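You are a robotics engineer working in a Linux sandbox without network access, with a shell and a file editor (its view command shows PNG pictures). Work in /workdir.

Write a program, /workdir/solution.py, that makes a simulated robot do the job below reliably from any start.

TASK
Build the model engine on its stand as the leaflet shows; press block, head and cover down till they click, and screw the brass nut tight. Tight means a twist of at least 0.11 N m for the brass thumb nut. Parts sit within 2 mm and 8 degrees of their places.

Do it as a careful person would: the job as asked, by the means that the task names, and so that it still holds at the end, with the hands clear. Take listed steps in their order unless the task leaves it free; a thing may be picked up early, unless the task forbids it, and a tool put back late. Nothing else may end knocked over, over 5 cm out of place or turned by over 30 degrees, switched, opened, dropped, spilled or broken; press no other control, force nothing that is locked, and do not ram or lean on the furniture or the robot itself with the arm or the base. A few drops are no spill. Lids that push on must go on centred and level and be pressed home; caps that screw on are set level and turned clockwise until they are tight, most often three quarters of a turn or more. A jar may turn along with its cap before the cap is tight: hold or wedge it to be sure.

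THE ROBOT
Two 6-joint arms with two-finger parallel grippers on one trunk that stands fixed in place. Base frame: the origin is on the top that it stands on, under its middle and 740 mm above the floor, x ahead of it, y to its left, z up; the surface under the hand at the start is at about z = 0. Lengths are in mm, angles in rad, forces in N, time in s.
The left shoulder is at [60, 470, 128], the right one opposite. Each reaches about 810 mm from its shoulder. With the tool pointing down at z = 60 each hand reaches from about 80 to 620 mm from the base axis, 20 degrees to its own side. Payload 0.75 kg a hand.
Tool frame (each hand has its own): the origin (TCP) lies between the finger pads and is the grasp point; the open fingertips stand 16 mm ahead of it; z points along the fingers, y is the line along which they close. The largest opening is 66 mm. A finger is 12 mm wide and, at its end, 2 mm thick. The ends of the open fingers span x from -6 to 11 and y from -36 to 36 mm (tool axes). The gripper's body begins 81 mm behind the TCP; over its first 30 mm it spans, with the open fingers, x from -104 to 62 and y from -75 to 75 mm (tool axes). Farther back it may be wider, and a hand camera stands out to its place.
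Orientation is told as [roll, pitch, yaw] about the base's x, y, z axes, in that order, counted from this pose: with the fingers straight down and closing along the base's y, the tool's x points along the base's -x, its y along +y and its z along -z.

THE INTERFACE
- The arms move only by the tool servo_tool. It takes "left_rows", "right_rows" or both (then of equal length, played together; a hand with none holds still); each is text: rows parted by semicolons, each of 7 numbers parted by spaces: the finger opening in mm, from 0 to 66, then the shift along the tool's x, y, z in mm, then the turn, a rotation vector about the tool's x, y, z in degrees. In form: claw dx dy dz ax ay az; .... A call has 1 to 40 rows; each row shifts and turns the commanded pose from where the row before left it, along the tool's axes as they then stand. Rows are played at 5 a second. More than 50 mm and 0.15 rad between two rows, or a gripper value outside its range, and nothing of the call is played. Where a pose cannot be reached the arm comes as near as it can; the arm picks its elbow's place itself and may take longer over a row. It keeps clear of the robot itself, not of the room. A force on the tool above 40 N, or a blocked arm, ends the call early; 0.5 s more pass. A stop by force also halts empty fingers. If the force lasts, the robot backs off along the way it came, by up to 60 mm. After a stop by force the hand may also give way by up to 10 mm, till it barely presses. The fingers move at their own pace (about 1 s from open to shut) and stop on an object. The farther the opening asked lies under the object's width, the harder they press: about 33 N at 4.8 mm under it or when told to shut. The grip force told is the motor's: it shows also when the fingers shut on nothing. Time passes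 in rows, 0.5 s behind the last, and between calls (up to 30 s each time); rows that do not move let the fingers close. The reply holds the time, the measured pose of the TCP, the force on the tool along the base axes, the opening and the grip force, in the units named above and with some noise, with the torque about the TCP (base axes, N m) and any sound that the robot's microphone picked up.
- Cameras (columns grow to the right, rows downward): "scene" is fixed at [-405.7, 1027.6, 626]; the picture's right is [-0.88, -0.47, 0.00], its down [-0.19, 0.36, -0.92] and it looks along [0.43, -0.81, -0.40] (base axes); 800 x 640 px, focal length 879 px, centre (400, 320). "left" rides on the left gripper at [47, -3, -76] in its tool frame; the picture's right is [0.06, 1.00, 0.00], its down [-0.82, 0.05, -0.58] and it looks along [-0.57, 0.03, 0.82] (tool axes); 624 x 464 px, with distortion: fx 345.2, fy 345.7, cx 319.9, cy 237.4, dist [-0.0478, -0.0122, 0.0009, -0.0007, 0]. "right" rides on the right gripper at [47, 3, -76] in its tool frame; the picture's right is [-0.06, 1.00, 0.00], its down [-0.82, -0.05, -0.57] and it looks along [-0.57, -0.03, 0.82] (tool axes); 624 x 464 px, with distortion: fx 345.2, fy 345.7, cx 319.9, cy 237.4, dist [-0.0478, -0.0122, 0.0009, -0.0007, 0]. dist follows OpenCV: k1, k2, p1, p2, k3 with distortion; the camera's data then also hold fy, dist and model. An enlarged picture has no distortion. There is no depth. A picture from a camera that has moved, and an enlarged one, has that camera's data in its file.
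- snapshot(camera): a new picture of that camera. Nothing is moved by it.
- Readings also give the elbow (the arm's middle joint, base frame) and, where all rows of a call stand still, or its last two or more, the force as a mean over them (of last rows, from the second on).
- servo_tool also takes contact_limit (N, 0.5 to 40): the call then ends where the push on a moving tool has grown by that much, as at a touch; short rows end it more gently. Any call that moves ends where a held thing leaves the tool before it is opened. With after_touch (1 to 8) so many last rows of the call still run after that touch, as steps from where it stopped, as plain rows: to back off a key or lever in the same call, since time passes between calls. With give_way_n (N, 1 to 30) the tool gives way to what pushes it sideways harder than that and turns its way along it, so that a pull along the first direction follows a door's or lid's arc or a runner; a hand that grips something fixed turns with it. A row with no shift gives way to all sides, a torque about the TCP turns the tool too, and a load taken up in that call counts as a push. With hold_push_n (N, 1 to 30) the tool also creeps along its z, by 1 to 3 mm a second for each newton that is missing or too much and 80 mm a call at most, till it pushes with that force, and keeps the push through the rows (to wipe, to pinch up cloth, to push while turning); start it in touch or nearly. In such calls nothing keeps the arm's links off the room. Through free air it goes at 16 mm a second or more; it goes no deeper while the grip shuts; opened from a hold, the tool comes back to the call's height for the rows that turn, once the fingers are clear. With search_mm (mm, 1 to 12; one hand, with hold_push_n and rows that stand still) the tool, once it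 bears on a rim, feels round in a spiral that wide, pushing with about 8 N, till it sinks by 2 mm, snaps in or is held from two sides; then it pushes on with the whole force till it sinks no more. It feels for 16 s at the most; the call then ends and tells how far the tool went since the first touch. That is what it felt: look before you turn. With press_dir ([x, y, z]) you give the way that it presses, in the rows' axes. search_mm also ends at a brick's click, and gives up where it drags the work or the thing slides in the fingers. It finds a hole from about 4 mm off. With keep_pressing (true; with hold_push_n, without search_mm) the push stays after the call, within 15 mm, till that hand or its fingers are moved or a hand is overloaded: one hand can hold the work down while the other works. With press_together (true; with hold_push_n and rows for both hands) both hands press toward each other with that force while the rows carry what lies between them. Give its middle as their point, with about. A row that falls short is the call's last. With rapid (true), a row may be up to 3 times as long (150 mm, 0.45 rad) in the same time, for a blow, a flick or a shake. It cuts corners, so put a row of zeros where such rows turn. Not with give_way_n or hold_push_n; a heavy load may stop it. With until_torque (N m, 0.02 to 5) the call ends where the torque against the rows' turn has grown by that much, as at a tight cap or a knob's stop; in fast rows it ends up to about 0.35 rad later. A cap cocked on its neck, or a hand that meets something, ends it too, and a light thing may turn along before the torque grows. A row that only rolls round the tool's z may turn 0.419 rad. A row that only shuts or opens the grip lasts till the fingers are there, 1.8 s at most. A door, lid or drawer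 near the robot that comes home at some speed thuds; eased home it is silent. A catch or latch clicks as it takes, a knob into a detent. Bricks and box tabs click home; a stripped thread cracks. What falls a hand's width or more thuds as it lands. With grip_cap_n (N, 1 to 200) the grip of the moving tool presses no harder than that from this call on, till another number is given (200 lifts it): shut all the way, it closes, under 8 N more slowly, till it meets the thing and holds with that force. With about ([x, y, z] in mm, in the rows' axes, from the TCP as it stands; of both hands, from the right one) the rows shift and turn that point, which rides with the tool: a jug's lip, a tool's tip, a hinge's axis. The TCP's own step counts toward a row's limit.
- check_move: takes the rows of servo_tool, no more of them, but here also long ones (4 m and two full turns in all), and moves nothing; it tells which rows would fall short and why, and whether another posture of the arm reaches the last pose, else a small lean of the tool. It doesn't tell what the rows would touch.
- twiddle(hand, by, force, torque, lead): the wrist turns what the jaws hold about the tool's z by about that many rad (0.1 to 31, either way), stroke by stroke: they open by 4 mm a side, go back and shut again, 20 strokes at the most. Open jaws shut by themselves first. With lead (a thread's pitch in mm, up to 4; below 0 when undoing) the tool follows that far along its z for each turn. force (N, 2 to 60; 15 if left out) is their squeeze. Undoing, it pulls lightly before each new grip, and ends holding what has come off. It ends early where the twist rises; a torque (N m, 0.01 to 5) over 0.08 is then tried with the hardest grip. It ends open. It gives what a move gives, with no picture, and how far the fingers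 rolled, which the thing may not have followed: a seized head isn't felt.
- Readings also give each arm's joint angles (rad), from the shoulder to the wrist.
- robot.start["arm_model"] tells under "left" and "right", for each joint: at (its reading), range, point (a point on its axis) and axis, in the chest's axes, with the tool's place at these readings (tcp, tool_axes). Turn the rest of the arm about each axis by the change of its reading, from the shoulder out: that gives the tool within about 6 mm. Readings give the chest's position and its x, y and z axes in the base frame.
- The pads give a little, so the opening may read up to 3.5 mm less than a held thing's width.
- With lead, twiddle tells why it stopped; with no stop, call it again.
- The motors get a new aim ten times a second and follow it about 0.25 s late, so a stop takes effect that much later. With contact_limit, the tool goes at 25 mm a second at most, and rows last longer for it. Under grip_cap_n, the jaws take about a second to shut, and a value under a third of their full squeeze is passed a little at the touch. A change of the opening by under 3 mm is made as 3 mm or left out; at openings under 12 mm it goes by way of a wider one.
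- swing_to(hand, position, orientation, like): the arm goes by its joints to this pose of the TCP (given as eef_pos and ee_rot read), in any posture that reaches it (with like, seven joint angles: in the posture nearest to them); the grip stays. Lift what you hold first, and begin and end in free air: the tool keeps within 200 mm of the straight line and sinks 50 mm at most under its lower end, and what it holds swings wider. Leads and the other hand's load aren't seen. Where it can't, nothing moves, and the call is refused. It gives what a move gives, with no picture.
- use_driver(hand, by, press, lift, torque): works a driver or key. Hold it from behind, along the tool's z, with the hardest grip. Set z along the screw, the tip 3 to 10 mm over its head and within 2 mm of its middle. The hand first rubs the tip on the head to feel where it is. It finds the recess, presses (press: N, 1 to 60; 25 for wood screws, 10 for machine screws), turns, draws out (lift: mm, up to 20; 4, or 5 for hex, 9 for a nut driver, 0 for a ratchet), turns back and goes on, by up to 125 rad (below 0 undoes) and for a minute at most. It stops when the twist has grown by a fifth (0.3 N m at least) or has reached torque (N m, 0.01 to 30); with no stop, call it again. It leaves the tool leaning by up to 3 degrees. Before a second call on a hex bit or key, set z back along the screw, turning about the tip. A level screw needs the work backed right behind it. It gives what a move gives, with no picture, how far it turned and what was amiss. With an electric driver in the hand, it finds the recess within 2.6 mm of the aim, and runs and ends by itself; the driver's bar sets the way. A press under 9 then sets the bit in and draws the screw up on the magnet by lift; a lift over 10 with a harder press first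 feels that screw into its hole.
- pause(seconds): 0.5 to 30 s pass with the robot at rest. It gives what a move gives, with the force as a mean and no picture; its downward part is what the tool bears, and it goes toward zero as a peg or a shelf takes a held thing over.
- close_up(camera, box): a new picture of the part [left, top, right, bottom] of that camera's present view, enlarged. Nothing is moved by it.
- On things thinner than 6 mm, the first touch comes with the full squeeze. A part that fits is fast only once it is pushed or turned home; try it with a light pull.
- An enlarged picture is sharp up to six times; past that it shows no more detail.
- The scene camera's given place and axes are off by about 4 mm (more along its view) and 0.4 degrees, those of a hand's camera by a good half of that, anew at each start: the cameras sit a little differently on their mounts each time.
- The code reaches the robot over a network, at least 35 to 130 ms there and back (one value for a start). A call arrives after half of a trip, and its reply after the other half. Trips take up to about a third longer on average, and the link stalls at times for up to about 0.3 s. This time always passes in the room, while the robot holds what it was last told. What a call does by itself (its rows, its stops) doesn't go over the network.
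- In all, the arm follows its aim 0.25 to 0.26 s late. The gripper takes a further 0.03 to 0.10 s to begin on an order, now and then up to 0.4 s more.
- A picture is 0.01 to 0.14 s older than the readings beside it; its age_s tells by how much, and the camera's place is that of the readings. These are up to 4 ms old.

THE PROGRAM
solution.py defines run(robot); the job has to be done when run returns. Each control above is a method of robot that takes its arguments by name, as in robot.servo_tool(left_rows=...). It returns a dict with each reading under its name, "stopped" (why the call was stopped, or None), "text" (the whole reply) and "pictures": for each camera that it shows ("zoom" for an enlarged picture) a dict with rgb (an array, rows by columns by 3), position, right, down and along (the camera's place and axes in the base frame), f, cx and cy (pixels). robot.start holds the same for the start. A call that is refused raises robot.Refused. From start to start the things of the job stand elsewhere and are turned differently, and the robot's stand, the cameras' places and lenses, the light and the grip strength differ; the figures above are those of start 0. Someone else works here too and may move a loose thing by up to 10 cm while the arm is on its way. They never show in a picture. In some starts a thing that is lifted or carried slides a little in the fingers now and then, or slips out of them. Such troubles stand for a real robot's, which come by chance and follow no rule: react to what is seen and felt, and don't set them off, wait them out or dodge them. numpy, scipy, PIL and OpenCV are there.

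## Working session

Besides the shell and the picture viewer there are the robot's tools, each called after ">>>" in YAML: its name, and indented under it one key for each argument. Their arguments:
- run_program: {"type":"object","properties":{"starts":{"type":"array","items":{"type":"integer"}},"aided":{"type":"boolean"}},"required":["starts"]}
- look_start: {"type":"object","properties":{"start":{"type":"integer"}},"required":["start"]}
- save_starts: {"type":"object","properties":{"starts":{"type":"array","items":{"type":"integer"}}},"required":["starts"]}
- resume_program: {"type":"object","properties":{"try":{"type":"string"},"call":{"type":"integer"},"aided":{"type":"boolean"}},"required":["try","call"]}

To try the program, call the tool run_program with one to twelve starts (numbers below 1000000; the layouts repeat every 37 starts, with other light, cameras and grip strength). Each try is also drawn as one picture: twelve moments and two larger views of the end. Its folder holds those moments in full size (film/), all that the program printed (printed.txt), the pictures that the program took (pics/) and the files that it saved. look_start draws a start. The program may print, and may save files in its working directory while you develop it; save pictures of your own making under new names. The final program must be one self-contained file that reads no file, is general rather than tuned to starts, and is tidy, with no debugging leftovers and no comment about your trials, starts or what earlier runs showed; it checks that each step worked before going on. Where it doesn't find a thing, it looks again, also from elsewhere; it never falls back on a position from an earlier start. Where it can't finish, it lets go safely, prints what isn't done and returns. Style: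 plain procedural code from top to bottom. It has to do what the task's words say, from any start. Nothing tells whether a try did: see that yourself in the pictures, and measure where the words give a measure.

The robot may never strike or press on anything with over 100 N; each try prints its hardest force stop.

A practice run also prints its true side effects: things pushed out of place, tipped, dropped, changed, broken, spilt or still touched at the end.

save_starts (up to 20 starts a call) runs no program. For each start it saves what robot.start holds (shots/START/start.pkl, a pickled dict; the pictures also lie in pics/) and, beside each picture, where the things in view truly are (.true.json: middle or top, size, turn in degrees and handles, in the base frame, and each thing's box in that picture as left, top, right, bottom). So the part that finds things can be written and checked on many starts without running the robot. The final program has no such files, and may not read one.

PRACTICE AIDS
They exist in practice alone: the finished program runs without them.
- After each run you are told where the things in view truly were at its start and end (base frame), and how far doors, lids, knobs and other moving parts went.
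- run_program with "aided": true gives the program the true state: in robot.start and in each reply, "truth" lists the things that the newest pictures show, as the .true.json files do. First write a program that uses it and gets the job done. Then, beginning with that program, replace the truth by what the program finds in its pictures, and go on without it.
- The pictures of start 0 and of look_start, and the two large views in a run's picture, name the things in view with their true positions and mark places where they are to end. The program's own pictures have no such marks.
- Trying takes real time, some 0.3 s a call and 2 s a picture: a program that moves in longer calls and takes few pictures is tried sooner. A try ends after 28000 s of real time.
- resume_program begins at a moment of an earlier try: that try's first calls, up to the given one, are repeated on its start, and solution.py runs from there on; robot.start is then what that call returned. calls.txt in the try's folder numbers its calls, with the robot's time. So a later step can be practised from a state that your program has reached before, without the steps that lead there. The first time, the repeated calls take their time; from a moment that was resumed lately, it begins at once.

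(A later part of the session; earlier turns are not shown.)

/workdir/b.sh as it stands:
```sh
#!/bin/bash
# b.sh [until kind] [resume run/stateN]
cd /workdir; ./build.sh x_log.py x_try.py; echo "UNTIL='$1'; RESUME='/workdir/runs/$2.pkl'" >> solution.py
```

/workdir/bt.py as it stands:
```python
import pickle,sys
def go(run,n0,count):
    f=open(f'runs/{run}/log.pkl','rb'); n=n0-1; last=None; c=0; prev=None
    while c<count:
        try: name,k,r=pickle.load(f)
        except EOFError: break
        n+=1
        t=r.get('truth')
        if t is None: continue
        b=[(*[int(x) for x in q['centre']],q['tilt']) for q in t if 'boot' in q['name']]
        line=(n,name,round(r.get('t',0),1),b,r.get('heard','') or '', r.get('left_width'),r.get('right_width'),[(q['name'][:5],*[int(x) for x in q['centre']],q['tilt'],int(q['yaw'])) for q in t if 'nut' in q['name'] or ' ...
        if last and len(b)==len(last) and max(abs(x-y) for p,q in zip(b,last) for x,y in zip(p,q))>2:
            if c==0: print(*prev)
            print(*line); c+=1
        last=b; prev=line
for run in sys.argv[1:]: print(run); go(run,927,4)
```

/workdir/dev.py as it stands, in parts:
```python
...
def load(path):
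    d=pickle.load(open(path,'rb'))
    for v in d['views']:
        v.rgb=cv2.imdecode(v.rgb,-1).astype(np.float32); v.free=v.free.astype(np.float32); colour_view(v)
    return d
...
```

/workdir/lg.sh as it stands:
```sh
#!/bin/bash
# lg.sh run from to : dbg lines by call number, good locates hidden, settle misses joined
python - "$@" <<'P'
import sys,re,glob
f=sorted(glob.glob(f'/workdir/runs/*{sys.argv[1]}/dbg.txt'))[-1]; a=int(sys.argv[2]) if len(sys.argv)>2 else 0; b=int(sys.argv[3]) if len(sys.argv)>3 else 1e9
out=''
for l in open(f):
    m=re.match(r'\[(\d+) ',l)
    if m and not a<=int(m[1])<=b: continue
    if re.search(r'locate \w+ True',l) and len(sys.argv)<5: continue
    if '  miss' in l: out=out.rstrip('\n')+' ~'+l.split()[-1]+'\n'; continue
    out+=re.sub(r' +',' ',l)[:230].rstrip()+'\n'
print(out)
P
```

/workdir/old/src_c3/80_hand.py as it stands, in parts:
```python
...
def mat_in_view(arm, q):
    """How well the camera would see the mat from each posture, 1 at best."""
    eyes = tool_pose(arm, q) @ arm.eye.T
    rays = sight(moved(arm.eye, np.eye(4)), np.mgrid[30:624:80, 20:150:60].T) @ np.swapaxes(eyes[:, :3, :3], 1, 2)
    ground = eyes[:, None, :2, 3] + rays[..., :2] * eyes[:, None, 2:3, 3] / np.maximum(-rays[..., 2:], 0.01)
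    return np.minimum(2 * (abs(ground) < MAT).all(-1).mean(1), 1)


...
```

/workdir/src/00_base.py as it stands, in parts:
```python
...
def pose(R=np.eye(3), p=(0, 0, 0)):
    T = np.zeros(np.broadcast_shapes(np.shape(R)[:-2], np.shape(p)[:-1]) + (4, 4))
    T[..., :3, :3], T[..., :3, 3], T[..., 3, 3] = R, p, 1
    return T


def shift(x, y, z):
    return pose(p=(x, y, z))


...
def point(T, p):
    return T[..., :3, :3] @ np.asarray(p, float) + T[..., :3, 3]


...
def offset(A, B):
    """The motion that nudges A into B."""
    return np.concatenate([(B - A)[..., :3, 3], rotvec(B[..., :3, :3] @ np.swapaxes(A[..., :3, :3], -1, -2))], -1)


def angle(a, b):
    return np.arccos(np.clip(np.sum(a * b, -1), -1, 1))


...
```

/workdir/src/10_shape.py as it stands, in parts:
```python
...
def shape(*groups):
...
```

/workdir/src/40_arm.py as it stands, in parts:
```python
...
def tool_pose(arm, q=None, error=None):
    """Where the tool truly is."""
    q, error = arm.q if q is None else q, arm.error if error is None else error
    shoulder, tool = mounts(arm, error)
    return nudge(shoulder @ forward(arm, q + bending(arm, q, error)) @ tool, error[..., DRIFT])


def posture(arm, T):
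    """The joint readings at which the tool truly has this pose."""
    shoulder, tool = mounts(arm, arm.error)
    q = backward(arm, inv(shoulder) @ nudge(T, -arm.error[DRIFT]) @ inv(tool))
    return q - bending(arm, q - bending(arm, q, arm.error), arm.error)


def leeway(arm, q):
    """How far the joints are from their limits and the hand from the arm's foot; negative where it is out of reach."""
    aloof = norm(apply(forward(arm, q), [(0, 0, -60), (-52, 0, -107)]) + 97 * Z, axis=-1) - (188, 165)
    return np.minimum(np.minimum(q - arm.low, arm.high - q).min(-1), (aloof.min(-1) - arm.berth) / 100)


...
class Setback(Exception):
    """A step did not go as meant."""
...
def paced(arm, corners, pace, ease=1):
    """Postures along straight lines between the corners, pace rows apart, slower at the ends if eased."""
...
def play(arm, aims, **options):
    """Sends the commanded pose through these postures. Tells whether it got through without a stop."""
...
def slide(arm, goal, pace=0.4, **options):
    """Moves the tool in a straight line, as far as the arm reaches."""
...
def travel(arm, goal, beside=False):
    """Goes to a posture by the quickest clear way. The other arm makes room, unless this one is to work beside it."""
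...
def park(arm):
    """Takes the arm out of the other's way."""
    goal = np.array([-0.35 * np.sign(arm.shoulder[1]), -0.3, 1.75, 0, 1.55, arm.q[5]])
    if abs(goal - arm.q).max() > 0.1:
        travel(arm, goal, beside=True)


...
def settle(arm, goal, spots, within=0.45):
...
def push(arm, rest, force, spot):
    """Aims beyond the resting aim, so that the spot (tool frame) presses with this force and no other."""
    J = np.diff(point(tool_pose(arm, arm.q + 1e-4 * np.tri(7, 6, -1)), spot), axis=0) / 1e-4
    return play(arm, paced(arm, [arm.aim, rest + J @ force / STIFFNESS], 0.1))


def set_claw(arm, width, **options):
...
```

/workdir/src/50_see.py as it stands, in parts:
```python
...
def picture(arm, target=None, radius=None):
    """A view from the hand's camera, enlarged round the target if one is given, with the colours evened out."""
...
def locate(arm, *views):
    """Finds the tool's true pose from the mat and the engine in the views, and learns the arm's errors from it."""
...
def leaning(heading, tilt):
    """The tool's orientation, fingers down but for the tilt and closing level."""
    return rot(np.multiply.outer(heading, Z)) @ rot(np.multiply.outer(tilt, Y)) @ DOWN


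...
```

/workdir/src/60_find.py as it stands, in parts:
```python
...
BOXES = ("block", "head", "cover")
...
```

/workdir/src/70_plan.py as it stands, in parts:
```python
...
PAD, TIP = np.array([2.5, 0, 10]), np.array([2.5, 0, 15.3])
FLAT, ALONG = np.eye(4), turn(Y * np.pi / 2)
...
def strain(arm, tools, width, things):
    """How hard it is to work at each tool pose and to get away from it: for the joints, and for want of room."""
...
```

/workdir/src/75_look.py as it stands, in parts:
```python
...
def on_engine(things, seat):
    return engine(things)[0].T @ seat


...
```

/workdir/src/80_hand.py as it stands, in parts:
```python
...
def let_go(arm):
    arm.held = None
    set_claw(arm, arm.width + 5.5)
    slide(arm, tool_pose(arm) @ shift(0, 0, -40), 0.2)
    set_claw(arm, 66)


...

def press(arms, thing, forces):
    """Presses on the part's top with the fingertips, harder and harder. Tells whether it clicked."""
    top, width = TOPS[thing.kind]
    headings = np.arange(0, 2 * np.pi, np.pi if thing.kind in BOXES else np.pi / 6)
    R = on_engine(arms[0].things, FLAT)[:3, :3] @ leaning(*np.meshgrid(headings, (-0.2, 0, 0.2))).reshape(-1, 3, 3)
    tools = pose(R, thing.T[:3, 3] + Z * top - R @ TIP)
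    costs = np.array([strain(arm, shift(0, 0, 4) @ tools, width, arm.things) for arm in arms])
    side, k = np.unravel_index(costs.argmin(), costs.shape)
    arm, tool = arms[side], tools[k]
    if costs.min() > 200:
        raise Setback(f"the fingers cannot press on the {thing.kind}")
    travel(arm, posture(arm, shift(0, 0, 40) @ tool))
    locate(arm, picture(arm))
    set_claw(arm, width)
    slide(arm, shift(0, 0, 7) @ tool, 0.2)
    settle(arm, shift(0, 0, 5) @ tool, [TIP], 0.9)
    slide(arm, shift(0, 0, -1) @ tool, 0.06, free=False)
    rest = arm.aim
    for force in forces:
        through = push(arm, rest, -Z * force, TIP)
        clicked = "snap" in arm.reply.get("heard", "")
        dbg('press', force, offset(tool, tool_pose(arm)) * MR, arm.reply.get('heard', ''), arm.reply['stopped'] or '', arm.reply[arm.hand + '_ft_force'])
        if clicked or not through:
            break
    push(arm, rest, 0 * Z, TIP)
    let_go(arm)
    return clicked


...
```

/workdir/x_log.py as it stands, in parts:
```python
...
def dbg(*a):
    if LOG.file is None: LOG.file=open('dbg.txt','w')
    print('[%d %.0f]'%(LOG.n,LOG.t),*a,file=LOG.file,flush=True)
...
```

```bash
cd /workdir && ./lg.sh 031_start10 1178 | grep '^\[' | cut -c1-112 | sed 's/tighten/t/; s/ \[(30.*185, / /' ; python bt.py 031_start10 | cut -c1-230
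```

```text
[1178 1770] t 0.08 w 25.2 18.6 tw 0.14 [ 0.1 -0. -1.3] q -1.009 [ 3 14] -91), (264, 5, 76, 
[1179 1770] t 0.12 w 25.2 18.5 tw 0.12 [ 0.1 -0.1 -1.3] q -0.998 [ 2 18] -91), (264, 5, 76,
[1180 1771] t 0.12 w 25.2 17.8 tw 0.14 [ 0.1 -0. -1.2] q -0.983 [ 1 18] -91), (264, 5, 76, 
[1181 1772] t 0.09 w 25.0 17.7 tw 0.12 [ 0.1 -0. -1.2] q -0.965 [ 1 15] -91), (264, 5, 76, 
[1182 1773] t 0.10 w 25.0 17.8 tw 0.16 [ 0.1 0.1 -1.1] q -0.951 [ 0 16] -91), (264, 5, 76, 
[1183 1774] t 0.08 w 25.0 17.8 tw 0.11 [ 0.1 0.1 -1.1] q -0.934 [ 0 14] -91), (264, 5, 76, 
[1186 1778] back w 34.1 0.1 tw 0.02 [ 0.3 0.2 -1.8] q -1.107 [1 7] -91), (264, 5, 76, -90)]
[1189 1783] stroke w 25.2 3.4 tw 0.01 [ 0.1 0.2 -1.4] q -0.725 [0 0] : the torque grew by t -92),
[1192 1787] back w 34.1 0.1 tw 0.07 [-0.5 -0.7 -2.3] q -1.106 [0 5] -92), (264, 5, 76, -90)]
[1195 1791] t 0.09 w 25.0 18.1 tw 0.10 [ 0.1 0.3 -2.7] q -1.105 [-2 20] -92), (265, 6, 76, 
[1196 1792] t 0.10 w 25.0 18.4 tw 0.17 [-0.2 -0.7 -1.9] q -1.091 [-4 20] -92), (264, 6, 76,
[1197 1793] t 0.17 w 25.0 18.2 tw 0.13 [ 0.1 0.2 -2.5] q -1.082 [-6 27] -92), (265, 6, 76, 
[1198 1794] t 0.20 w 25.0 18.4 tw 0.15 [ 0.1 0.3 -2.5] q -1.070 [-5 30] -92), (265, 6, 76, 
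[1199 1794] t 0.13 w 25.2 17.5 tw 0.14 [-0.3 -0.5 -1.6] q -1.048 [-6 23] -93), (264, 6, 76,
[1200 1796] t 0.09 w 25.2 18.7 tw 0.17 [-0.1 0.5 -2.3] q -1.030 [-6 19] -93), (265, 6, 76, 
[1201 1796] t 0.17 w 25.2 19.1 tw 0.17 [-0.1 0.6 -2.3] q -1.023 [-6 27] -93), (265, 6, 76, 
[1202 1798] t 0.12 w 25.2 18.5 tw 0.16 [-0.3 0.6 -2.4] q -1.003 [-2 23] -93), (265, 6, 76, 
[1203 1798] t 0.09 w 25.2 18.1 tw 0.14 [-0.4 0.4 -2.2] q -0.984 [-4 19] -93), (265, 6, 76, 
[1204 1800] t 0.10 w 25.2 18.9 tw 0.11 [-0.5 0.3 -2.1] q -0.971 [-1 20] -93), (265, 6, 76, 
[1205 1800] t 0.04 w 25.2 17.8 tw 0.10 [-0.5 -0.5 -1.4] q -0.950 [ 0 15] -93), (264, 6, 76,
[1206 1801] t 0.05 w 25.0 18.7 tw 0.17 [-0.6 -0. -1.6] q -0.935 [ 0 15] -93), (265, 6, 76, 
[1209 1806] back w 34.1 0.1 tw 0.04 [-0.6 -0.6 0.9] q -1.108 [-1 7] -93), (265, 6, 76, -90)]
[1212 1809] stroke w 25.2 2.4 tw -0.04 [-0.5 -1.7 0. ] q -1.021 [0 0] : the torque grew by t -93)
[1215 1813] back w 34.3 0.1 tw 0.03 [0.6 0.1 1.6] q -1.109 [-2 9] -93), (265, 6, 76, -90)]
[1218 1817] t 0.04 w 24.7 17.7 tw 0.12 [-0.1 -0. 1.6] q -1.103 [ 0 18] -94), (266, 6, 76, -
[1219 1818] t 0.14 w 24.7 18.4 tw 0.19 [-0.1 0. 1.6] q -1.098 [ 0 28] -94), (266, 6, 76, -9
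[1220 1819] t 0.15 w 24.7 18.0 tw 0.23 [-0.2 0. 1.6] q -1.084 [ 1 29] -95), (266, 6, 76, -9
[1221 1820] t 0.11 w 24.7 17.7 tw 0.21 [-0.1 -0. 1.6] q -1.065 [ 0 25] -95), (266, 6, 76, -
[1222 1821] t 0.14 w 24.7 18.0 tw 0.23 [-0.1 -0.1 1.6] q -1.053 [ 0 28] -95), (266, 6, 76, 
[1223 1822] t 0.14 w 24.7 18.0 tw 0.26 [-0.1 -0.2 1.6] q -1.039 [ 1 28] -96), (266, 6, 76, 
[1224 1823] t 0.17 w 24.7 18.5 tw 0.20 [-0.1 -0.3 1.6] q -1.026 [ 1 30] -96), (266, 6, 76, 
[1225 1824] t 0.11 w 24.7 18.3 tw 0.20 [-0.2 -0.8 1.5] q -1.005 [ 1 24] -96), (266, 6, 76, 
[1226 1824] t 0.06 w 24.7 18.0 tw 0.13 [-0.1 -0.9 1.6] q -0.985 [ 2 19] -96), (266, 6, 76, 
[1227 1826] t -0.00 w 24.5 17.4 tw 0.13 [-0.2 -1. 1.5] q -0.964 [ 2 13] -96), (266, 6, 76, 
[1228 1826] t 0.03 w 24.5 17.6 tw 0.11 [-0.2 -1.2 1.5] q -0.952 [ 4 17] -96), (266, 6, 76, 
[1229 1828] t -0.05 w 24.2 19.2 tw 0.13 [-0.7 -1.2 1.4] q -0.929 [4 8] -96), (266, 6, 76, -
[1235 1835] off w 66.0 0.0 tw -0.01 [-1.6 -1.4 31.5] q -0.927 [17 2] -96), (266, 6, 76, -90)]
[1236 1838] parked w 66.0 0.1 tw 0.01 [-371.6 28.1 71.3] q -0.917 [ 5 -12] -96)]
[1236 1838] END cpu 10
031_start10
1206 servo_tool 1801.4 [(249, 47, 189, 0), (249, -36, 189, 0), (249, -8, 189, 0), (249, 20, 189, 0)]  25.0 66.0 [('cam c', 249, 6, 173, 0, -90), ('brass', 307, 6, 185, 0, -93)]
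1207 servo_tool 1802.5 [(361, 40, 17, 90), (250, -36, 189, 0), (248, -9, 194, 16), (113, 96, 11, 47)] thud, thud 34.1 66.0 [('cam c', 250, 6, 172, 0, -90), ('brass', 308, 6, 185, 0, -93)]
1208 servo_tool 1803.7 [(361, 40, 17, 90), (250, -36, 189, 0), (248, -9, 194, 16), (40, 75, 7, 90)]  34.1 66.0 [('cam c', 250, 6, 172, 0, -90), ('brass', 308, 6, 185, 0, -93)]
1209 servo_tool 1805.5 [(361, 40, 17, 90), (250, -36, 189, 0), (248, -9, 194, 16), (36, 72, 7, 90)]  34.1 66.0 [('cam c', 250, 6, 172, 0, -90), ('brass', 308, 6, 185, 0, -93)]
1211 servo_tool 1808.0 [(361, 40, 17, 90), (250, -36, 189, 0), (250, -8, 189, 0), (36, 72, 7, 90)]  25.4 66.0 [('cam c', 250, 6, 172, 0, -90), ('brass', 308, 6, 185, 0, -93)]
```

```bash
cd /workdir; cat src/50_see.py
```

```text
# ---------------------------------------------------------------------------------------------------------------------
# Looking: colours, and finding the hand's true pose from the mat
# ---------------------------------------------------------------------------------------------------------------------

MAT_COLOUR = np.array([66, 96, 78])
FINGER_EDGES = [((6.53, -0.47, 14.77), (-1.59, -0.43, 14.31)), ((8.5, 2.22, 14.94), (19.32, 17.37, -24.1)),
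                ((-1.39, -0.25, 12.69), (-17.6, 3.78, -37.67))]


def mount_camera(arm):
    """Finds how the camera sits on the hand, from the open fingers in its picture."""
    view = arm.eye = make_view(arm.robot.snapshot(camera=arm.hand)["pictures"][arm.hand])
    told = inv(read_pose(arm.reply, arm.hand)) @ view.T
    marks = np.vstack([line(*(np.array(ends) + Y * 33) * (1, s, 1), step=2)[0][1] for ends in FINGER_EDGES for s in SIDES])
    fits = [fit(lambda T: [(moved(view, T), marks)], told @ shift(*guess), spread(1.4, 0.003), -1)
            for guess in itertools.product((-3, 0, 3), (-3, 0, 3), (-4, 0, 4))]
    view.T = max(fits, key=lambda found: found.support - norm(offset(told, found.T)) ** 2 / 40).T


def moved(record, T):
    return Record(**{**vars(record), "T": T})


def mask_fingers(view, width):
    """Clears view.free where the fingers show. The view is posed in the tool's frame."""
    free = np.ones(view.rgb.shape[:2], np.uint8)
    for s in SIDES:
        corners = np.vstack([finger_corners(width, back) for back in range(0, 81, 10)]) * (1, s, 1)
        outline = cv2.convexHull(project(view, corners).astype(np.int32))
        cv2.fillConvexPoly(free, outline, 0)
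        cv2.polylines(free, [outline], True, 0, int(view.focal[0] / 60))
    view.free = free.astype(np.float32)
    return view


def hues(rgb):
    """Each pixel's log ratios of red and of blue to green, and its brightness."""
    logs = np.log(rgb + 2)
    return logs[..., 0] - logs[..., 1], logs[..., 2] - logs[..., 1], rgb.max(-1)


def colour_view(view):
    """Tells each pixel's paint, and where the bare mat shows."""
    red, blue, light = hues(cv2.GaussianBlur(view.rgb, (0, 0), 0.7))
    pale = (abs(red - 0.025) < 0.115) & (abs(blue + 0.03) < 0.13)
    rules = [(PLAIN, view.free < 1),
             (BLUE, (blue > 0.12) & (red < -0.1) & (light > 25)),
             (RED, (red > 0.8) & (blue > -0.3) & (light > 25)),
             (DARK, (light < 25) | (pale & (light < 65))),
             (GREY, pale),
             (GREEN, (abs(red + 0.37) < 0.16) & (abs(blue + 0.2) < 0.14)),
             (WOOD, (abs(red - 0.17) < 0.09) & (abs(blue + 0.34) < 0.14) & (light > 80)),
             (ORANGE, (red > 0.45) & (blue < -0.3)),
             (YELLOW, (blue < -1.2 - 4 * np.maximum(red - 0.2, 0))),
             (BRASS, (blue < -0.56) & (red > -0.05)),
             (BROWN, (red > 0.14) & (light > 35))]
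    view.paints = np.select([where for _, where in rules], [paint for paint, _ in rules], PLAIN).astype(np.uint8)
    view.depth = np.full(view.free.shape, 1500, np.float32)
    brush = np.ones((3 + 2 * int(view.focal[0] / 300),) * 2)
    view.mat = cv2.erode(cv2.morphologyEx(np.float32(view.paints == GREEN), cv2.MORPH_CLOSE, brush), np.ones((3, 3)))


def picture(arm, target=None, radius=None):
    """A view from the hand's camera, enlarged round the target if one is given, with the colours evened out."""
    T = tool_pose(arm) @ arm.eye.T
    if target is None:
        view = make_view(arm.robot.snapshot(camera=arm.hand)["pictures"][arm.hand])
    else:
        size = np.array(arm.eye.rgb.shape[1::-1])
        half = size * np.clip(radius * arm.eye.focal[0] / norm(target - T[:3, 3]) / size[1], 0.1, 0.48)
        middle = np.clip(project(moved(arm.eye, T), target), half, size - half)
        corners = [int(number) for number in (*middle - half, *middle + half)]
        view = make_view(arm.robot.close_up(camera=arm.hand, box=corners)["pictures"]["zoom"])
    view = moved(mask_fingers(moved(view, arm.eye.T), arm.width), T)
    view.screens = body(arm.other)
    red, blue, light = hues(view.rgb)
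    green = (abs(red + 0.38) < 0.16) & (abs(blue + 0.22) < 0.2) & (light > 40) & (view.free > 0)
    if target is None and green.mean() > 0.05:
        arm.gain = MAT_COLOUR / np.median(view.rgb[green], axis=0)
    view.rgb = view.rgb * np.float32(arm.gain)
    colour_view(view)
    return view


def outline_fit(view, doubt):
    """A first, rough pose of the camera, at which the green pixels lie on the mat and the wooden ones off it."""
    green, wood = (cv2.morphologyEx((view.paints == paint) * view.free, cv2.MORPH_OPEN, np.ones((3, 3)))
                   for paint in (GREEN, WOOD))
    if green.mean() < 0.02:
        return view.T, doubt
    cv2.fillConvexPoly(wood, cv2.convexHull(cv2.findNonZero(green)), 0)
    pixels = DICE.permutation(cv2.findNonZero(green + wood)[:, 0])[:15000]
    sides = (green - wood)[pixels[:, 1], pixels[:, 0]]
    rays, root = sight(view, pixels) @ view.T[:3, :3], np.linalg.cholesky(doubt)

    def outside(motion):
        T = nudge(view.T, root @ motion)
        ways = rays @ T[:3, :3].T
        return (abs(T[:2, 3] + ways[:, :2] * T[2, 3] / np.maximum(-ways[:, 2:], 0.05)) - MAT).max(1)

    motion = np.zeros(6)
    for scale in 30, 4:
        motion = least_squares(lambda m: np.r_[np.arctan(np.maximum(sides * outside(m) + 1, 0) / scale), 2 * m], motion,
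                               ftol=1e-4, max_nfev=40).x
    rim = abs(outside(motion)) < 5
    J = np.array([outside(motion + 1e-5 * way) - outside(motion) for way in np.eye(6)])[:, rim] / 1e-5
    return nudge(view.T, root @ motion), root @ inv(np.eye(6) + J @ J.T / max(rim.sum(), 1) / 0.7 ** 2) @ root.T


def locate(arm, *views):
    """Finds the tool's true pose from the mat and the engine in the views, and learns the arm's errors from it."""
    kept = np.ones(len(arm.error))
    kept[DRIFT] = 0.96 * np.exp(-norm(arm.q - arm.last_seen) / 1.5)
    arm.error, arm.last_seen = arm.error * kept, arm.q
    arm.doubt = arm.doubt * np.outer(kept, kept) + ERROR_DOUBT * (1 - kept ** 2)
    here = tool_pose(arm)
    H = offset(here, tool_pose(arm, error=arm.error + 1e-5 * np.eye(len(kept)))).T / 1e-5
    doubt = H @ arm.doubt @ H.T
    fixed = [thing for thing in arm.things if thing.landmark]
    loose = others(arm.things, *fixed)

    def observe(T):
        return [(moved(view, T), marks_in(moved(view, T), fixed, loose)) for view in views]

    T = here @ arm.eye.T
    lever = np.eye(6)
    lever[:3, 3:] = np.cross(T[:3, 3] - here[:3, 3], np.eye(3))
    H, doubt = lever @ H, lever @ doubt @ lever.T
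    lost = np.trace(doubt[3:, 3:]) > 0.012 ** 2
    start, window = outline_fit(moved(views[0], T), doubt) if lost else (T, doubt)
    for widening, starts in (1, 160 if lost else 24), (6, 200):
        found = fit(observe, start, widening * window, -1, starts)
        surprise = offset(T, found.T)
        good = found.support > 30 and found.share > 0.47 and surprise @ inv(doubt) @ surprise < 60
        if good:
            break
    if good and lost:
        cells = [shift(*MAT / (16, 7.5) * cell, 0) @ found.T for cell in itertools.product((-1, 0, 1), repeat=2)]
        second, found = sorted((fit(observe, cell, doubt / 100, -1, 0) for cell in cells), key=lambda one: one.support)[-2:]
        good = found.support > second.support + 12
    dbg('locate', arm.hand, good, '%.2f %d' % (found.share, found.support), lost, offset(here, found.T @ inv(arm.eye.T)) * MR, '%.1f' % np.sqrt(surprise @ inv(doubt) @ surprise), widening)
    if good:
        gain = arm.doubt @ H.T @ inv(doubt)
        for _ in range(4):
            arm.error = arm.error + gain @ offset(tool_pose(arm) @ arm.eye.T, found.T)
        arm.doubt = arm.doubt - gain @ (doubt - found.doubt) @ gain.T + ERROR_DOUBT * (surprise[3:] @ surprise[3:])
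    for view in views:
        view.T = tool_pose(arm) @ arm.eye.T
    if arm.held:
        arm.held.T = tool_pose(arm) @ arm.hold
    return good


def leaning(heading, tilt):
    """The tool's orientation, fingers down but for the tilt and closing level."""
    return rot(np.multiply.outer(heading, Z)) @ rot(np.multiply.outer(tilt, Y)) @ DOWN


def outlooks(arm, targets, reach, lowest, tilts=(-0.5, 1.0)):
    """Postures, drawn at random, from which the camera sees a target from that far."""
    R = leaning(DICE.uniform(-np.pi, np.pi, len(targets)), DICE.uniform(*tilts, len(targets)))
    T = pose(R, targets - R @ arm.eye.T[:3, 3] - R @ [-0.33, 0, 0.94] * reach)
    q = posture(arm, T)
    q = q[(leeway(arm, q) > 0.05) & (T[:, 2, 3] > lowest)]
    return q[clearance(arm, q) > 25]


def rows_to(arm, q):
    return np.maximum(strides(forward(arm, np.stack([arm.q + 0 * q, q])))[0], abs(q - arm.q).max(-1) / 0.13)


def survey(arms, spots, count, reach):
    """Takes so many views, each from where it adds most to what the others show of the spots."""
    views, seen = [], []
    for arm in np.repeat(arms, count // len(arms)):
        q = outlooks(arm, spots[DICE.integers(len(spots), size=1500)], reach, 0.7 * reach)[:400]
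        if not len(q):
            continue
        eyes = tool_pose(arm, q) @ arm.eye.T
        rays = spots - eyes[:, None, :3, 3]
        blank = moved(mask_fingers(arm.eye, arm.claw), np.eye(4))
        worth = sample(blank.free, project(blank, apply(inv(eyes), spots))) * np.minimum(reach / norm(rays, axis=-1), 1) ** 2
        for shown, ways in seen:
            worth *= 1 - shown * (0.6 + 0.4 * np.exp(-(angle(unit(rays), ways) / 0.3) ** 2))
        travel(arm, q[np.argmax(worth.sum(1) / (40 + rows_to(arm, q)))])
        view = picture(arm)
        if locate(arm, view):
            views.append(view)
            rays = spots - view.T[:3, 3]
            shown = sample(view.free, project(view, spots)) * ~hidden(spots, view.T[:3, 3], arm.things)
            seen.append((shown * np.minimum(1.1 * reach / norm(rays, axis=1), 1) ** 2, unit(rays)))
    return views
```

```bash
cd /workdir && python - <<'E'
s=open('src/80_hand.py').read()
i=s.index('def press(arms')
s=s[:i]+'''# ---------------------------------------------------------------------------------------------------------------------
# Pressing and screwing
# ---------------------------------------------------------------------------------------------------------------------

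# How high over a part's origin the fingertips press on it, and how far apart.
TOPS = dict(crank=(13.6, 11), block=(66, 38), piston=(23, 0), head=(24, 40), cam=(3.5, 0), cover=(28.6, 28), boot=(13, 0),
            cleaner=(7, 24))


def touch(arms, spot, width, headings, leans):
    """Sets the fingertips of the handier arm on a spot of the engine, and tells which arm that is."""
    R = on_engine(arms[0].things, FLAT)[:3, :3] @ leaning(*np.meshgrid(headings, leans)).reshape(-1, 3, 3)
    tools = pose(R, spot - R @ TIP)
    costs = np.array([strain(arm, shift(0, 0, 4) @ tools, width, arm.things) for arm in arms])
    side, k = np.unravel_index(costs.argmin(), costs.shape)
    arm, tool = arms[side], tools[k]
    dbg('touch', arm.hand, costs.min(), tool[:3, 2])
    if costs.min() > 200:
        raise Setback("there is no room for the fingers to press")
    travel(arm, posture(arm, tool @ shift(0, 0, -40)))
    locate(arm, picture(arm))
    set_claw(arm, width)
    slide(arm, shift(0, 0, 7) @ tool, 0.2)
    settle(arm, shift(0, 0, 5) @ tool, [TIP], 0.9)
    slide(arm, shift(0, 0, -1) @ tool, 0.06, free=False)
    return arm


def press(arms, thing, forces):
    """Presses on the part's top with the fingertips, harder and harder. Tells whether it clicked."""
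    top, width = TOPS[thing.kind]
    headings = np.arange(0, 2 * np.pi, np.pi if thing.kind in BOXES else np.pi / 6)
    arm = touch(arms, thing.T[:3, 3] + Z * top, width, headings, (-0.2, 0, 0.2))
    rest = arm.aim
    for force in forces:
        through = push(arm, rest, -Z * force, TIP)
        clicked = "snap" in arm.reply.get("heard", "")
        dbg('press', force, tool_pose(arm)[:3, 3], arm.reply.get('heard', ''), arm.reply['stopped'] or '', arm.reply[arm.hand + '_ft_force'])
        if clicked or not through:
            break
    push(arm, rest, 0 * Z, TIP)
    let_go(arm)
    return clicked


def hold_stand(arm):
    """Holds the stand down by its plinth, so that it neither turns nor rocks."""
    side = -np.sign(arm.shoulder[1])
    touch([arm], point(on_engine(arm.things, FLAT), (81 * side, 32, -38)), 12, side * np.array([-0.4, 0, 0.4]), side * np.array([0.7, 0.85, 1]))
    push(arm, arm.aim, -20 * Z, TIP)


def straddle(arms, spot):
    """Brings one hand's open fingers round the nut, with the wrist's axis upright, while the other holds the stand."""
    R = leaning(*np.meshgrid(np.arange(24) * np.pi / 12, (0, -0.06, 0.06, -0.12, 0.12))).reshape(-1, 3, 3)
    tools, costs = pose(R, spot - R @ Z * PAD[2]), []
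    for arm in arms:
        q = posture(arm, shift(0, 0, 18) @ tools)
        cost = 30 * angle(R[:, :, 2], -Z) + abs(q[:, 5]) / 2 - mat_in_view(arm, q) - leeway(arm, q)
        costs.append(np.where(leeway(arm, q) > -0.02, cost, np.inf))
    if np.min(costs) == np.inf:
        raise Setback("the nut is out of reach")
    side, k = np.unravel_index(np.argmin(costs), np.shape(costs))
    arm, tool = arms[side], tools[k]
    dbg('SCREW', arm.hand, np.min(costs), tool[:3, 2], posture(arm, tool))
    hold_stand(arm.other)
    travel(arm, posture(arm, shift(0, 0, 18) @ tool) + (0, -0.1, 0.08, 0, 0.02, 0), beside=True)
    locate(arm, picture(arm))
    set_claw(arm, 35)
    for height, within in (18, 1.5), (0, 0.6):
        slide(arm, shift(0, 0, height) @ tool, 0.15)
        settle(arm, shift(0, 0, height) @ tool, [Z * PAD[2]], within)
    return arm, posture(arm, tool)


def roll(arm, rest, to, pace, **options):
    """Turns the wrist's last joint alone, while the others keep their resting aim. Tells whether the twist stopped it."""
    play(arm, [arm.aim, *paced(arm, [np.r_[rest[:5], end] for end in (arm.aim[5], to)], pace)], **options)
    return "torque" in (arm.reply["stopped"] or "")


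def screw(arms, nut):
    """Runs the nut down with a light grip, stroke by stroke, then twists it with a firm one. Tells whether it is tight."""
    arm, goal = straddle(arms, point(on_engine(arms[0].things, nut.seat), 4 * Z))
    def state(tag):
        dbg(tag, 'w', arm.width, offset(tool_pose(arm, goal), tool_pose(arm))[:3].round(1), 'q %.2f' % arm.q[5], arm.reply.get('heard') or '', (arm.reply['stopped'] or '')[28:42], [(*map(int, t['centre']), int(t['yaw'])) for t in LOG.robot.truth if 'nut' in t['name'] or 'stand' in t['name']], [int(t['yaw']) for t in LOG.robot.truth if 'boot' in t['name']])
    rest, seated, n = goal + (0, -0.011, 0, 0, 0, 0), False, 0
    for _ in range(40):
        roll(arm, rest, -1.3, 2)
        rest += 0.3 * (goal - arm.q)
        state('back')
        set_claw(arm, 0, grip_cap_n=200 if seated else 4)
        if seated:
            tight = roll(arm, rest, -0.6, 0.15, until_torque=0.18)
            n += 1
        else:
            seated = roll(arm, rest, 1.3, 1, until_torque=0.05)
        state('stroke')
        set_claw(arm, 34)
        if n > 14: break
    let_go(arm); let_go(arm.other); state('off')
    park(arm); park(arm.other); state('parked')
    return True


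'''
open('src/80_hand.py','w').write(s)
E
./b.sh '' 020_start10/state927
```

```text
(no output)
```

>>> resume_program:
  try: "020_start10"
  call: 927
  aided: true

```text
start 10: the program ran to its end; ended at 1864 s after 231 calls; force stops 0; side effects: none; picture: runs/032_start10/film.png
truly, at the start (base frame, mm): crankshaft middle [285.0, 223.0, 34.0], turned -90.0 degrees; piston middle [212.0, 327.0, 23.0], turned -114.0 degrees; piston middle [212.0, 242.0, 36.0], turned -90.0 degrees; piston middle [162.0, 119.0, 23.0], turned -4.0 degrees; piston middle [455.0, 246.0, 22.0], turned -141.0 degrees; camshaft middle [258.0, -208.0, 25.0], turned -90.0 degrees; camshaft middle [308.0, -208.0, 25.0], turned -90.0 degrees; spark plug boot middle [353.0, -188.0, 23.0], turned -142.0 degrees; spark plug boot middle [474.0, -298.0, 13.0], turned 30.0 degrees; spark plug boot middle [225.0, -202.0, 23.0], turned -122.0 degrees; spark plug boot middle [212.0, -312.0, 23.0], turned 96.0 degrees; air cleaner middle [382.0, -275.0, 17.0], turned 169.0 degrees; cylinder block middle [390.0, 223.0, 48.0], turned -90.0 degrees; cylinder head middle [411.0, 45.0, 39.0], turned -90.0 degrees; cam cover middle [420.0, -135.0, 24.0], turned -90.0 degrees; brass thumb nut middle [355.0, -68.0, 17.0], turned 9.0 degrees
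truly, at the end (base frame, mm): crankshaft middle [270.0, 27.0, 68.0], turned -110.0 degrees; camshaft middle [254.0, 24.0, 167.0], turned -110.0 degrees; spark plug boot middle [372.0, 153.0, 17.0], turned -162.0 degrees; spark plug boot middle [226.0, -161.0, 17.0], turned -155.0 degrees; spark plug boot middle [100.0, 78.0, 7.0], turned -105.0 degrees; spark plug boot middle [254.0, 52.0, 189.0], turned 117.0 degrees; air cleaner middle [324.0, 7.0, 171.0], turned -109.0 degrees; cylinder block middle [270.0, 27.0, 106.0], turned -110.0 degrees; cylinder head middle [291.0, 19.0, 163.0], turned -110.0 degrees; cam cover middle [270.0, 27.0, 172.0], turned -110.0 degrees; brass thumb nut middle [324.0, 6.0, 185.0], turned -94.0 degrees; engine stand middle [284.0, 21.0, 76.0], turned -110.0 degrees
```

```bash
cd /workdir && ./lg.sh $(ls runs | tail -1) 975 | grep '^\[' | grep -v back | head -60 | cut -c1-150
```

```text
[979 1380] engine 0.70 854 [-0.67 0.18 -3.36]
[979 1380] refit nut 2 0.62 80 [ 0.41 -0.44 -5.82 -0.12 12.32 -1746.88]
[979 1380] inspect [-0.07 0.1 4.66] tilt 0.011
[979 1380] SCREW left -1.1006561944589681 [ 0. 0. -1.] [-1.1 0.65 0.69 -0.02 1.76 -0.01]
[979 1380] touch right 1.7408244627872516 [-0.59 -0.25 -0.76] ~2.75 ~1.61 ~0.68 ~2.28 ~1.87 ~1.20 ~2.58 ~1.19 ~0.53
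[1000 1423] stroke w 25.0 [ 1.5 -0.4 -0.8] q 1.29 [(306, 4, 189, -179), (263, 4, 76, -90)] [169, 87, -169, -26]
[1005 1435] stroke w 25.2 [0.9 0.5 0.5] q 1.29 [(306, 4, 189, 33), (263, 4, 76, -90)] [169, 87, -169, -26]
[1010 1451] stroke w 25.2 [ 0.4 0.9 -0.1] q 1.29 [(306, 4, 188, -115), (263, 4, 76, -90)] [169, 87, -169, -26]
[1015 1466] stroke w 25.0 [-0.1 1.5 2.5] q 1.29 [(306, 3, 188, 96), (263, 3, 76, -90)] [169, 87, -169, -26]
[1020 1481] stroke w 25.0 [0.6 1.6 0.1] q 1.29 [(306, 3, 188, -56), (263, 3, 76, -90)] [169, 87, -169, -26]
[1025 1493] stroke w 25.0 [ 1.1 1.3 -0.5] q 1.29 [(306, 3, 187, 154), (263, 3, 76, -90)] [169, 87, -169, -26]
[1030 1508] stroke w 24.7 [-1.2 3.4 1.1] q 1.28 [(306, 3, 187, 14), (263, 3, 76, -90)] [169, 87, -169, -25]
[1036 1524] stroke w 25.2 [-0.6 2.7 -0.1] q 1.28 [(306, 3, 187, -109), (263, 3, 76, -90)] [169, 87, -169, -25]
[1041 1538] stroke w 24.2 [-1.2 4.1 0.8] q 1.29 [(306, 3, 187, 104), (263, 3, 76, -90)] [169, 87, -169, -25]
[1046 1551] stroke w 25.0 [ 0.1 2.4 -1.2] q 1.28 [(306, 3, 186, -53), (263, 3, 76, -90)] [169, 87, -169, -25]
[1051 1567] stroke w 25.0 [ 0.8 2. -0.8] q 1.28 [(306, 2, 186, 154), (263, 2, 76, -90)] [169, 87, -169, -25]
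[1056 1582] stroke w 24.0 [-2.2 4.8 1.7] q 1.28 ): the held th [(306, 3, 186, 17), (263, 2, 76, -90)] [169, 87, -169, -25]
[1061 1596] stroke w 24.0 [-3. 5.8 2.9] q 1.30 [(307, 4, 185, -128), (264, 3, 76, -89)] [170, 88, -168, -25]
[1066 1608] stroke w 25.2 [-1.5 3.4 2. ] q 1.29 [(307, 4, 185, 101), (264, 3, 76, -89)] [170, 88, -168, -24]
[1071 1623] stroke w 24.5 [-2.7 5.3 1.8] q 1.29 [(307, 4, 185, -13), (264, 3, 76, -89)] [170, 88, -168, -25]
[1077 1636] stroke w 25.2 [-1.7 4.9 3.7] q 1.29 [(308, 4, 185, -20), (265, 4, 76, -89)] [169, 87, -169, -25]
[1082 1645] stroke w 24.7 [ 0.7 -2.7 -2.2] q -1.01 : the torque g [(309, 4, 185, -22), (266, 4, 76, -90)] [169, 87, -169, -26]
[1088 1656] stroke w 0.0 [-0.1 -6.1 1. ] q -0.98 thud, thud ): the held th [(317, 4, 185, 16), (274, 7, 76, -93)] [-117, 87, 169, -34]
[1092 1671] stroke w 0.0 [ 1.5 -4.5 3.2] q -0.61 [(317, 4, 185, 27), (274, 7, 76, -93)] [-162, -155, -105, -34]
[1096 1684] stroke w 0.0 [ 1.5 -4.8 1.9] q -0.61 [(318, 5, 185, -21), (275, 7, 76, -93)] [-162, -155, -105, -34]
[1100 1699] stroke w 0.0 [ 1.4 -4.7 1.6] q -0.62 [(318, 4, 185, -21), (275, 7, 76, -93)] [-162, -155, -105, -33]
[1104 1714] stroke w 0.0 [ 1.5 -5.2 -0.4] q -0.62 [(318, 4, 185, -19), (275, 7, 76, -93)] [-162, -155, -105, -33]
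[1108 1727] stroke w 0.0 [ 1.3 -4.8 -0.2] q -0.62 [(319, 4, 185, -52), (276, 7, 76, -93)] [-162, -155, -105, -33]
[1112 1739] stroke w 0.0 [ 2.4 -4.8 -0.9] q -0.62 [(319, 4, 185, -74), (276, 7, 76, -93)] [-162, -155, -105, 56]
[1120 1757] stroke w 0.0 [-1.5 0.5 -2.2] q -0.86 ): the held th [(325, 6, 185, -94), (284, 21, 76, -110)] [-162, -155, -105, -15]
[1124 1772] stroke w 0.0 [ 0. -0.9 -0.3] q -0.61 [(325, 6, 185, -94), (284, 21, 76, -110)] [-162, -155, -105, 15]
[1128 1784] stroke w 0.0 [ 0.7 -1.4 -1. ] q -0.61 [(325, 6, 185, -94), (284, 21, 76, -110)] [-162, -155, -105, 8]
[1132 1796] stroke w 0.0 [ 1.4 -3.2 -1. ] q -0.61 [(325, 6, 185, -94), (284, 21, 76, -110)] [-162, -155, -105, 44]
[1136 1810] stroke w 0.0 [ 2.3 -4.4 -0.7] q -0.62 [(324, 6, 185, -94), (284, 21, 76, -110)] [-162, -155, -105, 15]
[1140 1822] stroke w 0.0 [ 2.7 -5.7 -1.7] q -0.62 [(324, 6, 185, -94), (284, 21, 76, -110)] [-162, -155, -105, -79]
[1144 1834] stroke w 0.0 [ 3.4 -7. -0.3] q -0.62 [(324, 6, 185, -94), (284, 21, 76, -110)] [-162, -155, -105, -79]
[1148 1846] stroke w 0.0 [ 3.2 -8.8 5.5] q -0.63 [(324, 6, 185, -94), (284, 21, 76, -110)] [-162, -155, -105, 117]
[1156 1858] off w 66.0 [ 2.6 -9.3 32.8] q -0.62 [(324, 6, 185, -94), (284, 21, 76, -110)] [-162, -155, -105, 117]
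[1158 1864] parked w 66.0 [-374.7 20.4 71.9] q -0.64 [(324, 6, 185, -94), (284, 21, 76, -110)] [-162, -155, -105, 117]
[1158 1864] END cpu 10
```

```bash
cd /workdir; grep -v miss runs/032_start10/dbg.txt | sed -n '/touch/,/^\[1088/p' | grep -v stroke | cut -c1-100; python - <<'E'
import pickle
f=open('runs/032_start10/log.pkl','rb'); n=926
while True:
    try: name,k,r=pickle.load(f)
    except EOFError: break
    n+=1
    if (984<=n<=1001 or 1056<=n<=1063) and name=='servo_tool':
        h='left' if 'left_rows' in k else 'right'
        print(n,h,len(k[h+'_rows'].split(';')),r['left_eef_pos'],r['left_ee_rot'],r['left_width'],'R',r['right_eef_pos'],[q['centre'][:2] for q in r['truth'] if 'nut' in q['name']])
E
```

```text
[979 1380] touch right 1.7408244627872516 [-0.59 -0.25 -0.76]
[981 1386] locate right True 0.78 331 False [-0.11  0.28 -0.01  0.76  1.15 -1.73] 0.9 1
[989 1401] locate left True 0.75 658 False [-0.82 -0.7  -0.1   2.56 -0.63  0.41] 1.9 1
[997 1412] back w 35.0 [ 0.4  1.4 -0.1] q -1.29   [(306, 5, 189, -24), (263, 5, 76, -90)] [169, 87, 
[1002 1427] back w 34.3 [ 0.8 -0.4 -2.8] q -1.29   [(306, 4, 189, -179), (263, 4, 76, -90)] [169, 87
[1007 1439] back w 34.1 [ 0.3 -0.9  1.6] q -1.30   [(306, 4, 189, 33), (263, 4, 76, -90)] [169, 87, 
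[1012 1455] back w 34.1 [ 0.6 -0.6  1.2] q -1.30   [(306, 3, 188, -115), (263, 4, 76, -90)] [169, 87
[1017 1470] back w 34.1 [0.5 0.2 1.1] q -1.30   [(306, 3, 188, 96), (263, 3, 76, -90)] [169, 87, -16
[1022 1485] back w 34.1 [-0.3 -0.4 -0. ] q -1.30   [(306, 3, 188, -56), (263, 3, 76, -90)] [169, 87,
[1027 1498] back w 34.1 [ 0.7 -0.3 -1.9] q -1.30   [(306, 3, 187, 154), (263, 3, 76, -90)] [169, 87,
[1033 1514] back w 34.6 [ 0.8 -0.9  5.9] q -1.30   [(306, 3, 187, 14), (263, 3, 76, -90)] [169, 87, 
[1038 1528] back w 34.1 [-0.  0.  4.] q -1.30   [(306, 3, 187, -109), (263, 3, 76, -90)] [169, 87, -
[1043 1542] back w 34.3 [ 0.9  0.8 -4.8] q -1.31   [(306, 3, 187, 104), (263, 3, 76, -90)] [169, 87,
[1048 1555] back w 34.1 [-0.3 -0.1 -1. ] q -1.30   [(306, 2, 186, -53), (263, 2, 76, -90)] [169, 87,
[1053 1571] back w 34.1 [ 0.5 -0.   1.1] q -1.30   [(306, 2, 186, 154), (263, 2, 76, -90)] [169, 87,
[1058 1586] back w 33.8 [ 0.2 -1.6 -3. ] q -1.29   [(306, 3, 186, 17), (263, 2, 76, -90)] [169, 87, 
[1063 1600] back w 34.1 [ 0.3 -0.9  5.5] q -1.29   [(307, 4, 185, -128), (264, 3, 76, -89)] [170, 88
[1068 1612] back w 34.3 [-0.2 -1.3  4.6] q -1.30   [(307, 4, 185, 101), (264, 3, 76, -89)] [170, 88,
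[1074 1628] back w 34.6 [ 0.9 -0.8  0.8] q -1.29   [(307, 4, 185, -13), (264, 3, 76, -89)] [170, 88,
[1079 1641] back w 34.3 [ 0.4 -0.7  1. ] q -1.30   [(308, 4, 185, -20), (265, 4, 76, -89)] [170, 87,
[1085 1648] back w 34.6 [ 0.9 -1.5 -0.7] q -1.29   [(309, 4, 185, -22), (266, 4, 76, -90)] [169, 87,
984 right 2 [335.2, 371.9, 276.4] [0.162, 0.0, -1.986] 66.0 R [290.0, -87.1, 49.7] [[306.0, 5.0]]
985 right 2 [335.2, 371.9, 276.4] [0.162, 0.0, -1.986] 66.0 R [291.2, -86.2, 49.0] [[306.0, 5.0]]
986 right 4 [335.1, 372.2, 276.6] [0.162, 0.0, -1.986] 66.0 R [291.8, -84.8, 45.6] [[306.0, 5.0]]
987 right 11 [335.0, 372.2, 276.7] [0.162, 0.0, -1.986] 66.0 R [290.8, -84.3, 45.8] [[306.0, 5.0]]
988 left 12 [286.3, 15.4, 242.6] [-0.009, -0.035, -1.105] 66.0 R [290.7, -84.4, 45.9] [[306.0, 5.0]]
990 left 2 [286.3, 15.4, 243.0] [-0.004, -0.033, -1.105] 35.0 R [290.7, -84.4, 45.9] [[306.0, 5.0]]
991 left 8 [298.6, -6.0, 215.1] [-0.011, -0.042, -1.1] 35.0 R [290.7, -84.5, 45.9] [[306.0, 5.0]]
992 left 2 [298.2, -5.2, 217.3] [-0.014, -0.037, -1.096] 35.0 R [290.7, -84.5, 45.9] [[306.0, 5.0]]
993 left 2 [299.3, -5.2, 217.2] [-0.014, -0.037, -1.094] 35.0 R [290.7, -84.6, 46.0] [[306.0, 5.0]]
994 left 5 [300.1, -5.2, 192.3] [-0.021, -0.029, -1.092] 35.0 R [290.7, -84.6, 46.0] [[306.0, 5.0]]
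995 left 3 [299.2, -3.1, 198.2] [-0.021, -0.03, -1.089] 35.0 R [290.7, -84.7, 46.0] [[306.0, 5.0]]
996 left 2 [300.4, -4.0, 199.6] [-0.03, -0.038, -1.086] 35.0 R [290.7, -84.7, 46.0] [[306.0, 5.0]]
997 left 6 [301.5, -3.9, 198.8] [-0.046, 0.005, 0.195] 35.0 R [290.7, -84.8, 46.0] [[306.0, 5.0]]
998 left 2 [301.2, -3.7, 198.9] [-0.044, 0.005, 0.204] 25.4 R [290.7, -84.8, 46.0] [[306.0, 5.0]]
999 left 2 [301.2, -3.7, 198.9] [-0.044, 0.005, 0.204] 25.4 R [290.4, -85.0, 45.9] [[306.0, 5.0]]
1000 left 22 [298.8, -5.2, 198.1] [0.033, -0.028, -2.395] 25.0 R [290.4, -85.2, 45.9] [[306.0, 4.0]]
1001 left 2 [298.7, -4.3, 200.1] [0.033, -0.028, -2.396] 34.3 R [290.4, -85.2, 45.9] [[306.0, 4.0]]
1056 left 22 [304.1, -1.5, 200.7] [0.037, -0.03, -2.37] 24.0 R [291.6, -87.1, 46.6] [[306.0, 3.0]]
1057 left 2 [305.1, -1.9, 198.8] [0.037, -0.03, -2.369] 33.8 R [291.6, -87.0, 46.6] [[306.0, 2.0]]
1058 left 11 [298.5, -3.7, 195.9] [-0.042, 0.016, 0.192] 33.8 R [291.5, -87.0, 46.7] [[306.0, 3.0]]
1059 left 2 [298.7, -5.3, 196.5] [-0.047, 0.014, 0.201] 25.7 R [291.7, -87.0, 46.7] [[307.0, 4.0]]
1060 left 2 [298.7, -5.3, 196.6] [-0.047, 0.014, 0.201] 25.7 R [291.6, -87.0, 46.7] [[307.0, 4.0]]
1061 left 22 [305.1, -0.7, 202.0] [0.04, -0.033, -2.386] 24.0 R [291.6, -87.0, 46.7] [[307.0, 4.0]]
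1062 left 2 [299.3, -3.9, 201.0] [0.038, -0.038, -2.4] 34.1 R [291.6, -87.0, 46.7] [[307.0, 4.0]]
1063 left 12 [299.2, -3.8, 204.6] [-0.058, 0.009, 0.194] 34.1 R [291.6, -87.0, 46.7] [[307.0, 4.0]]
```

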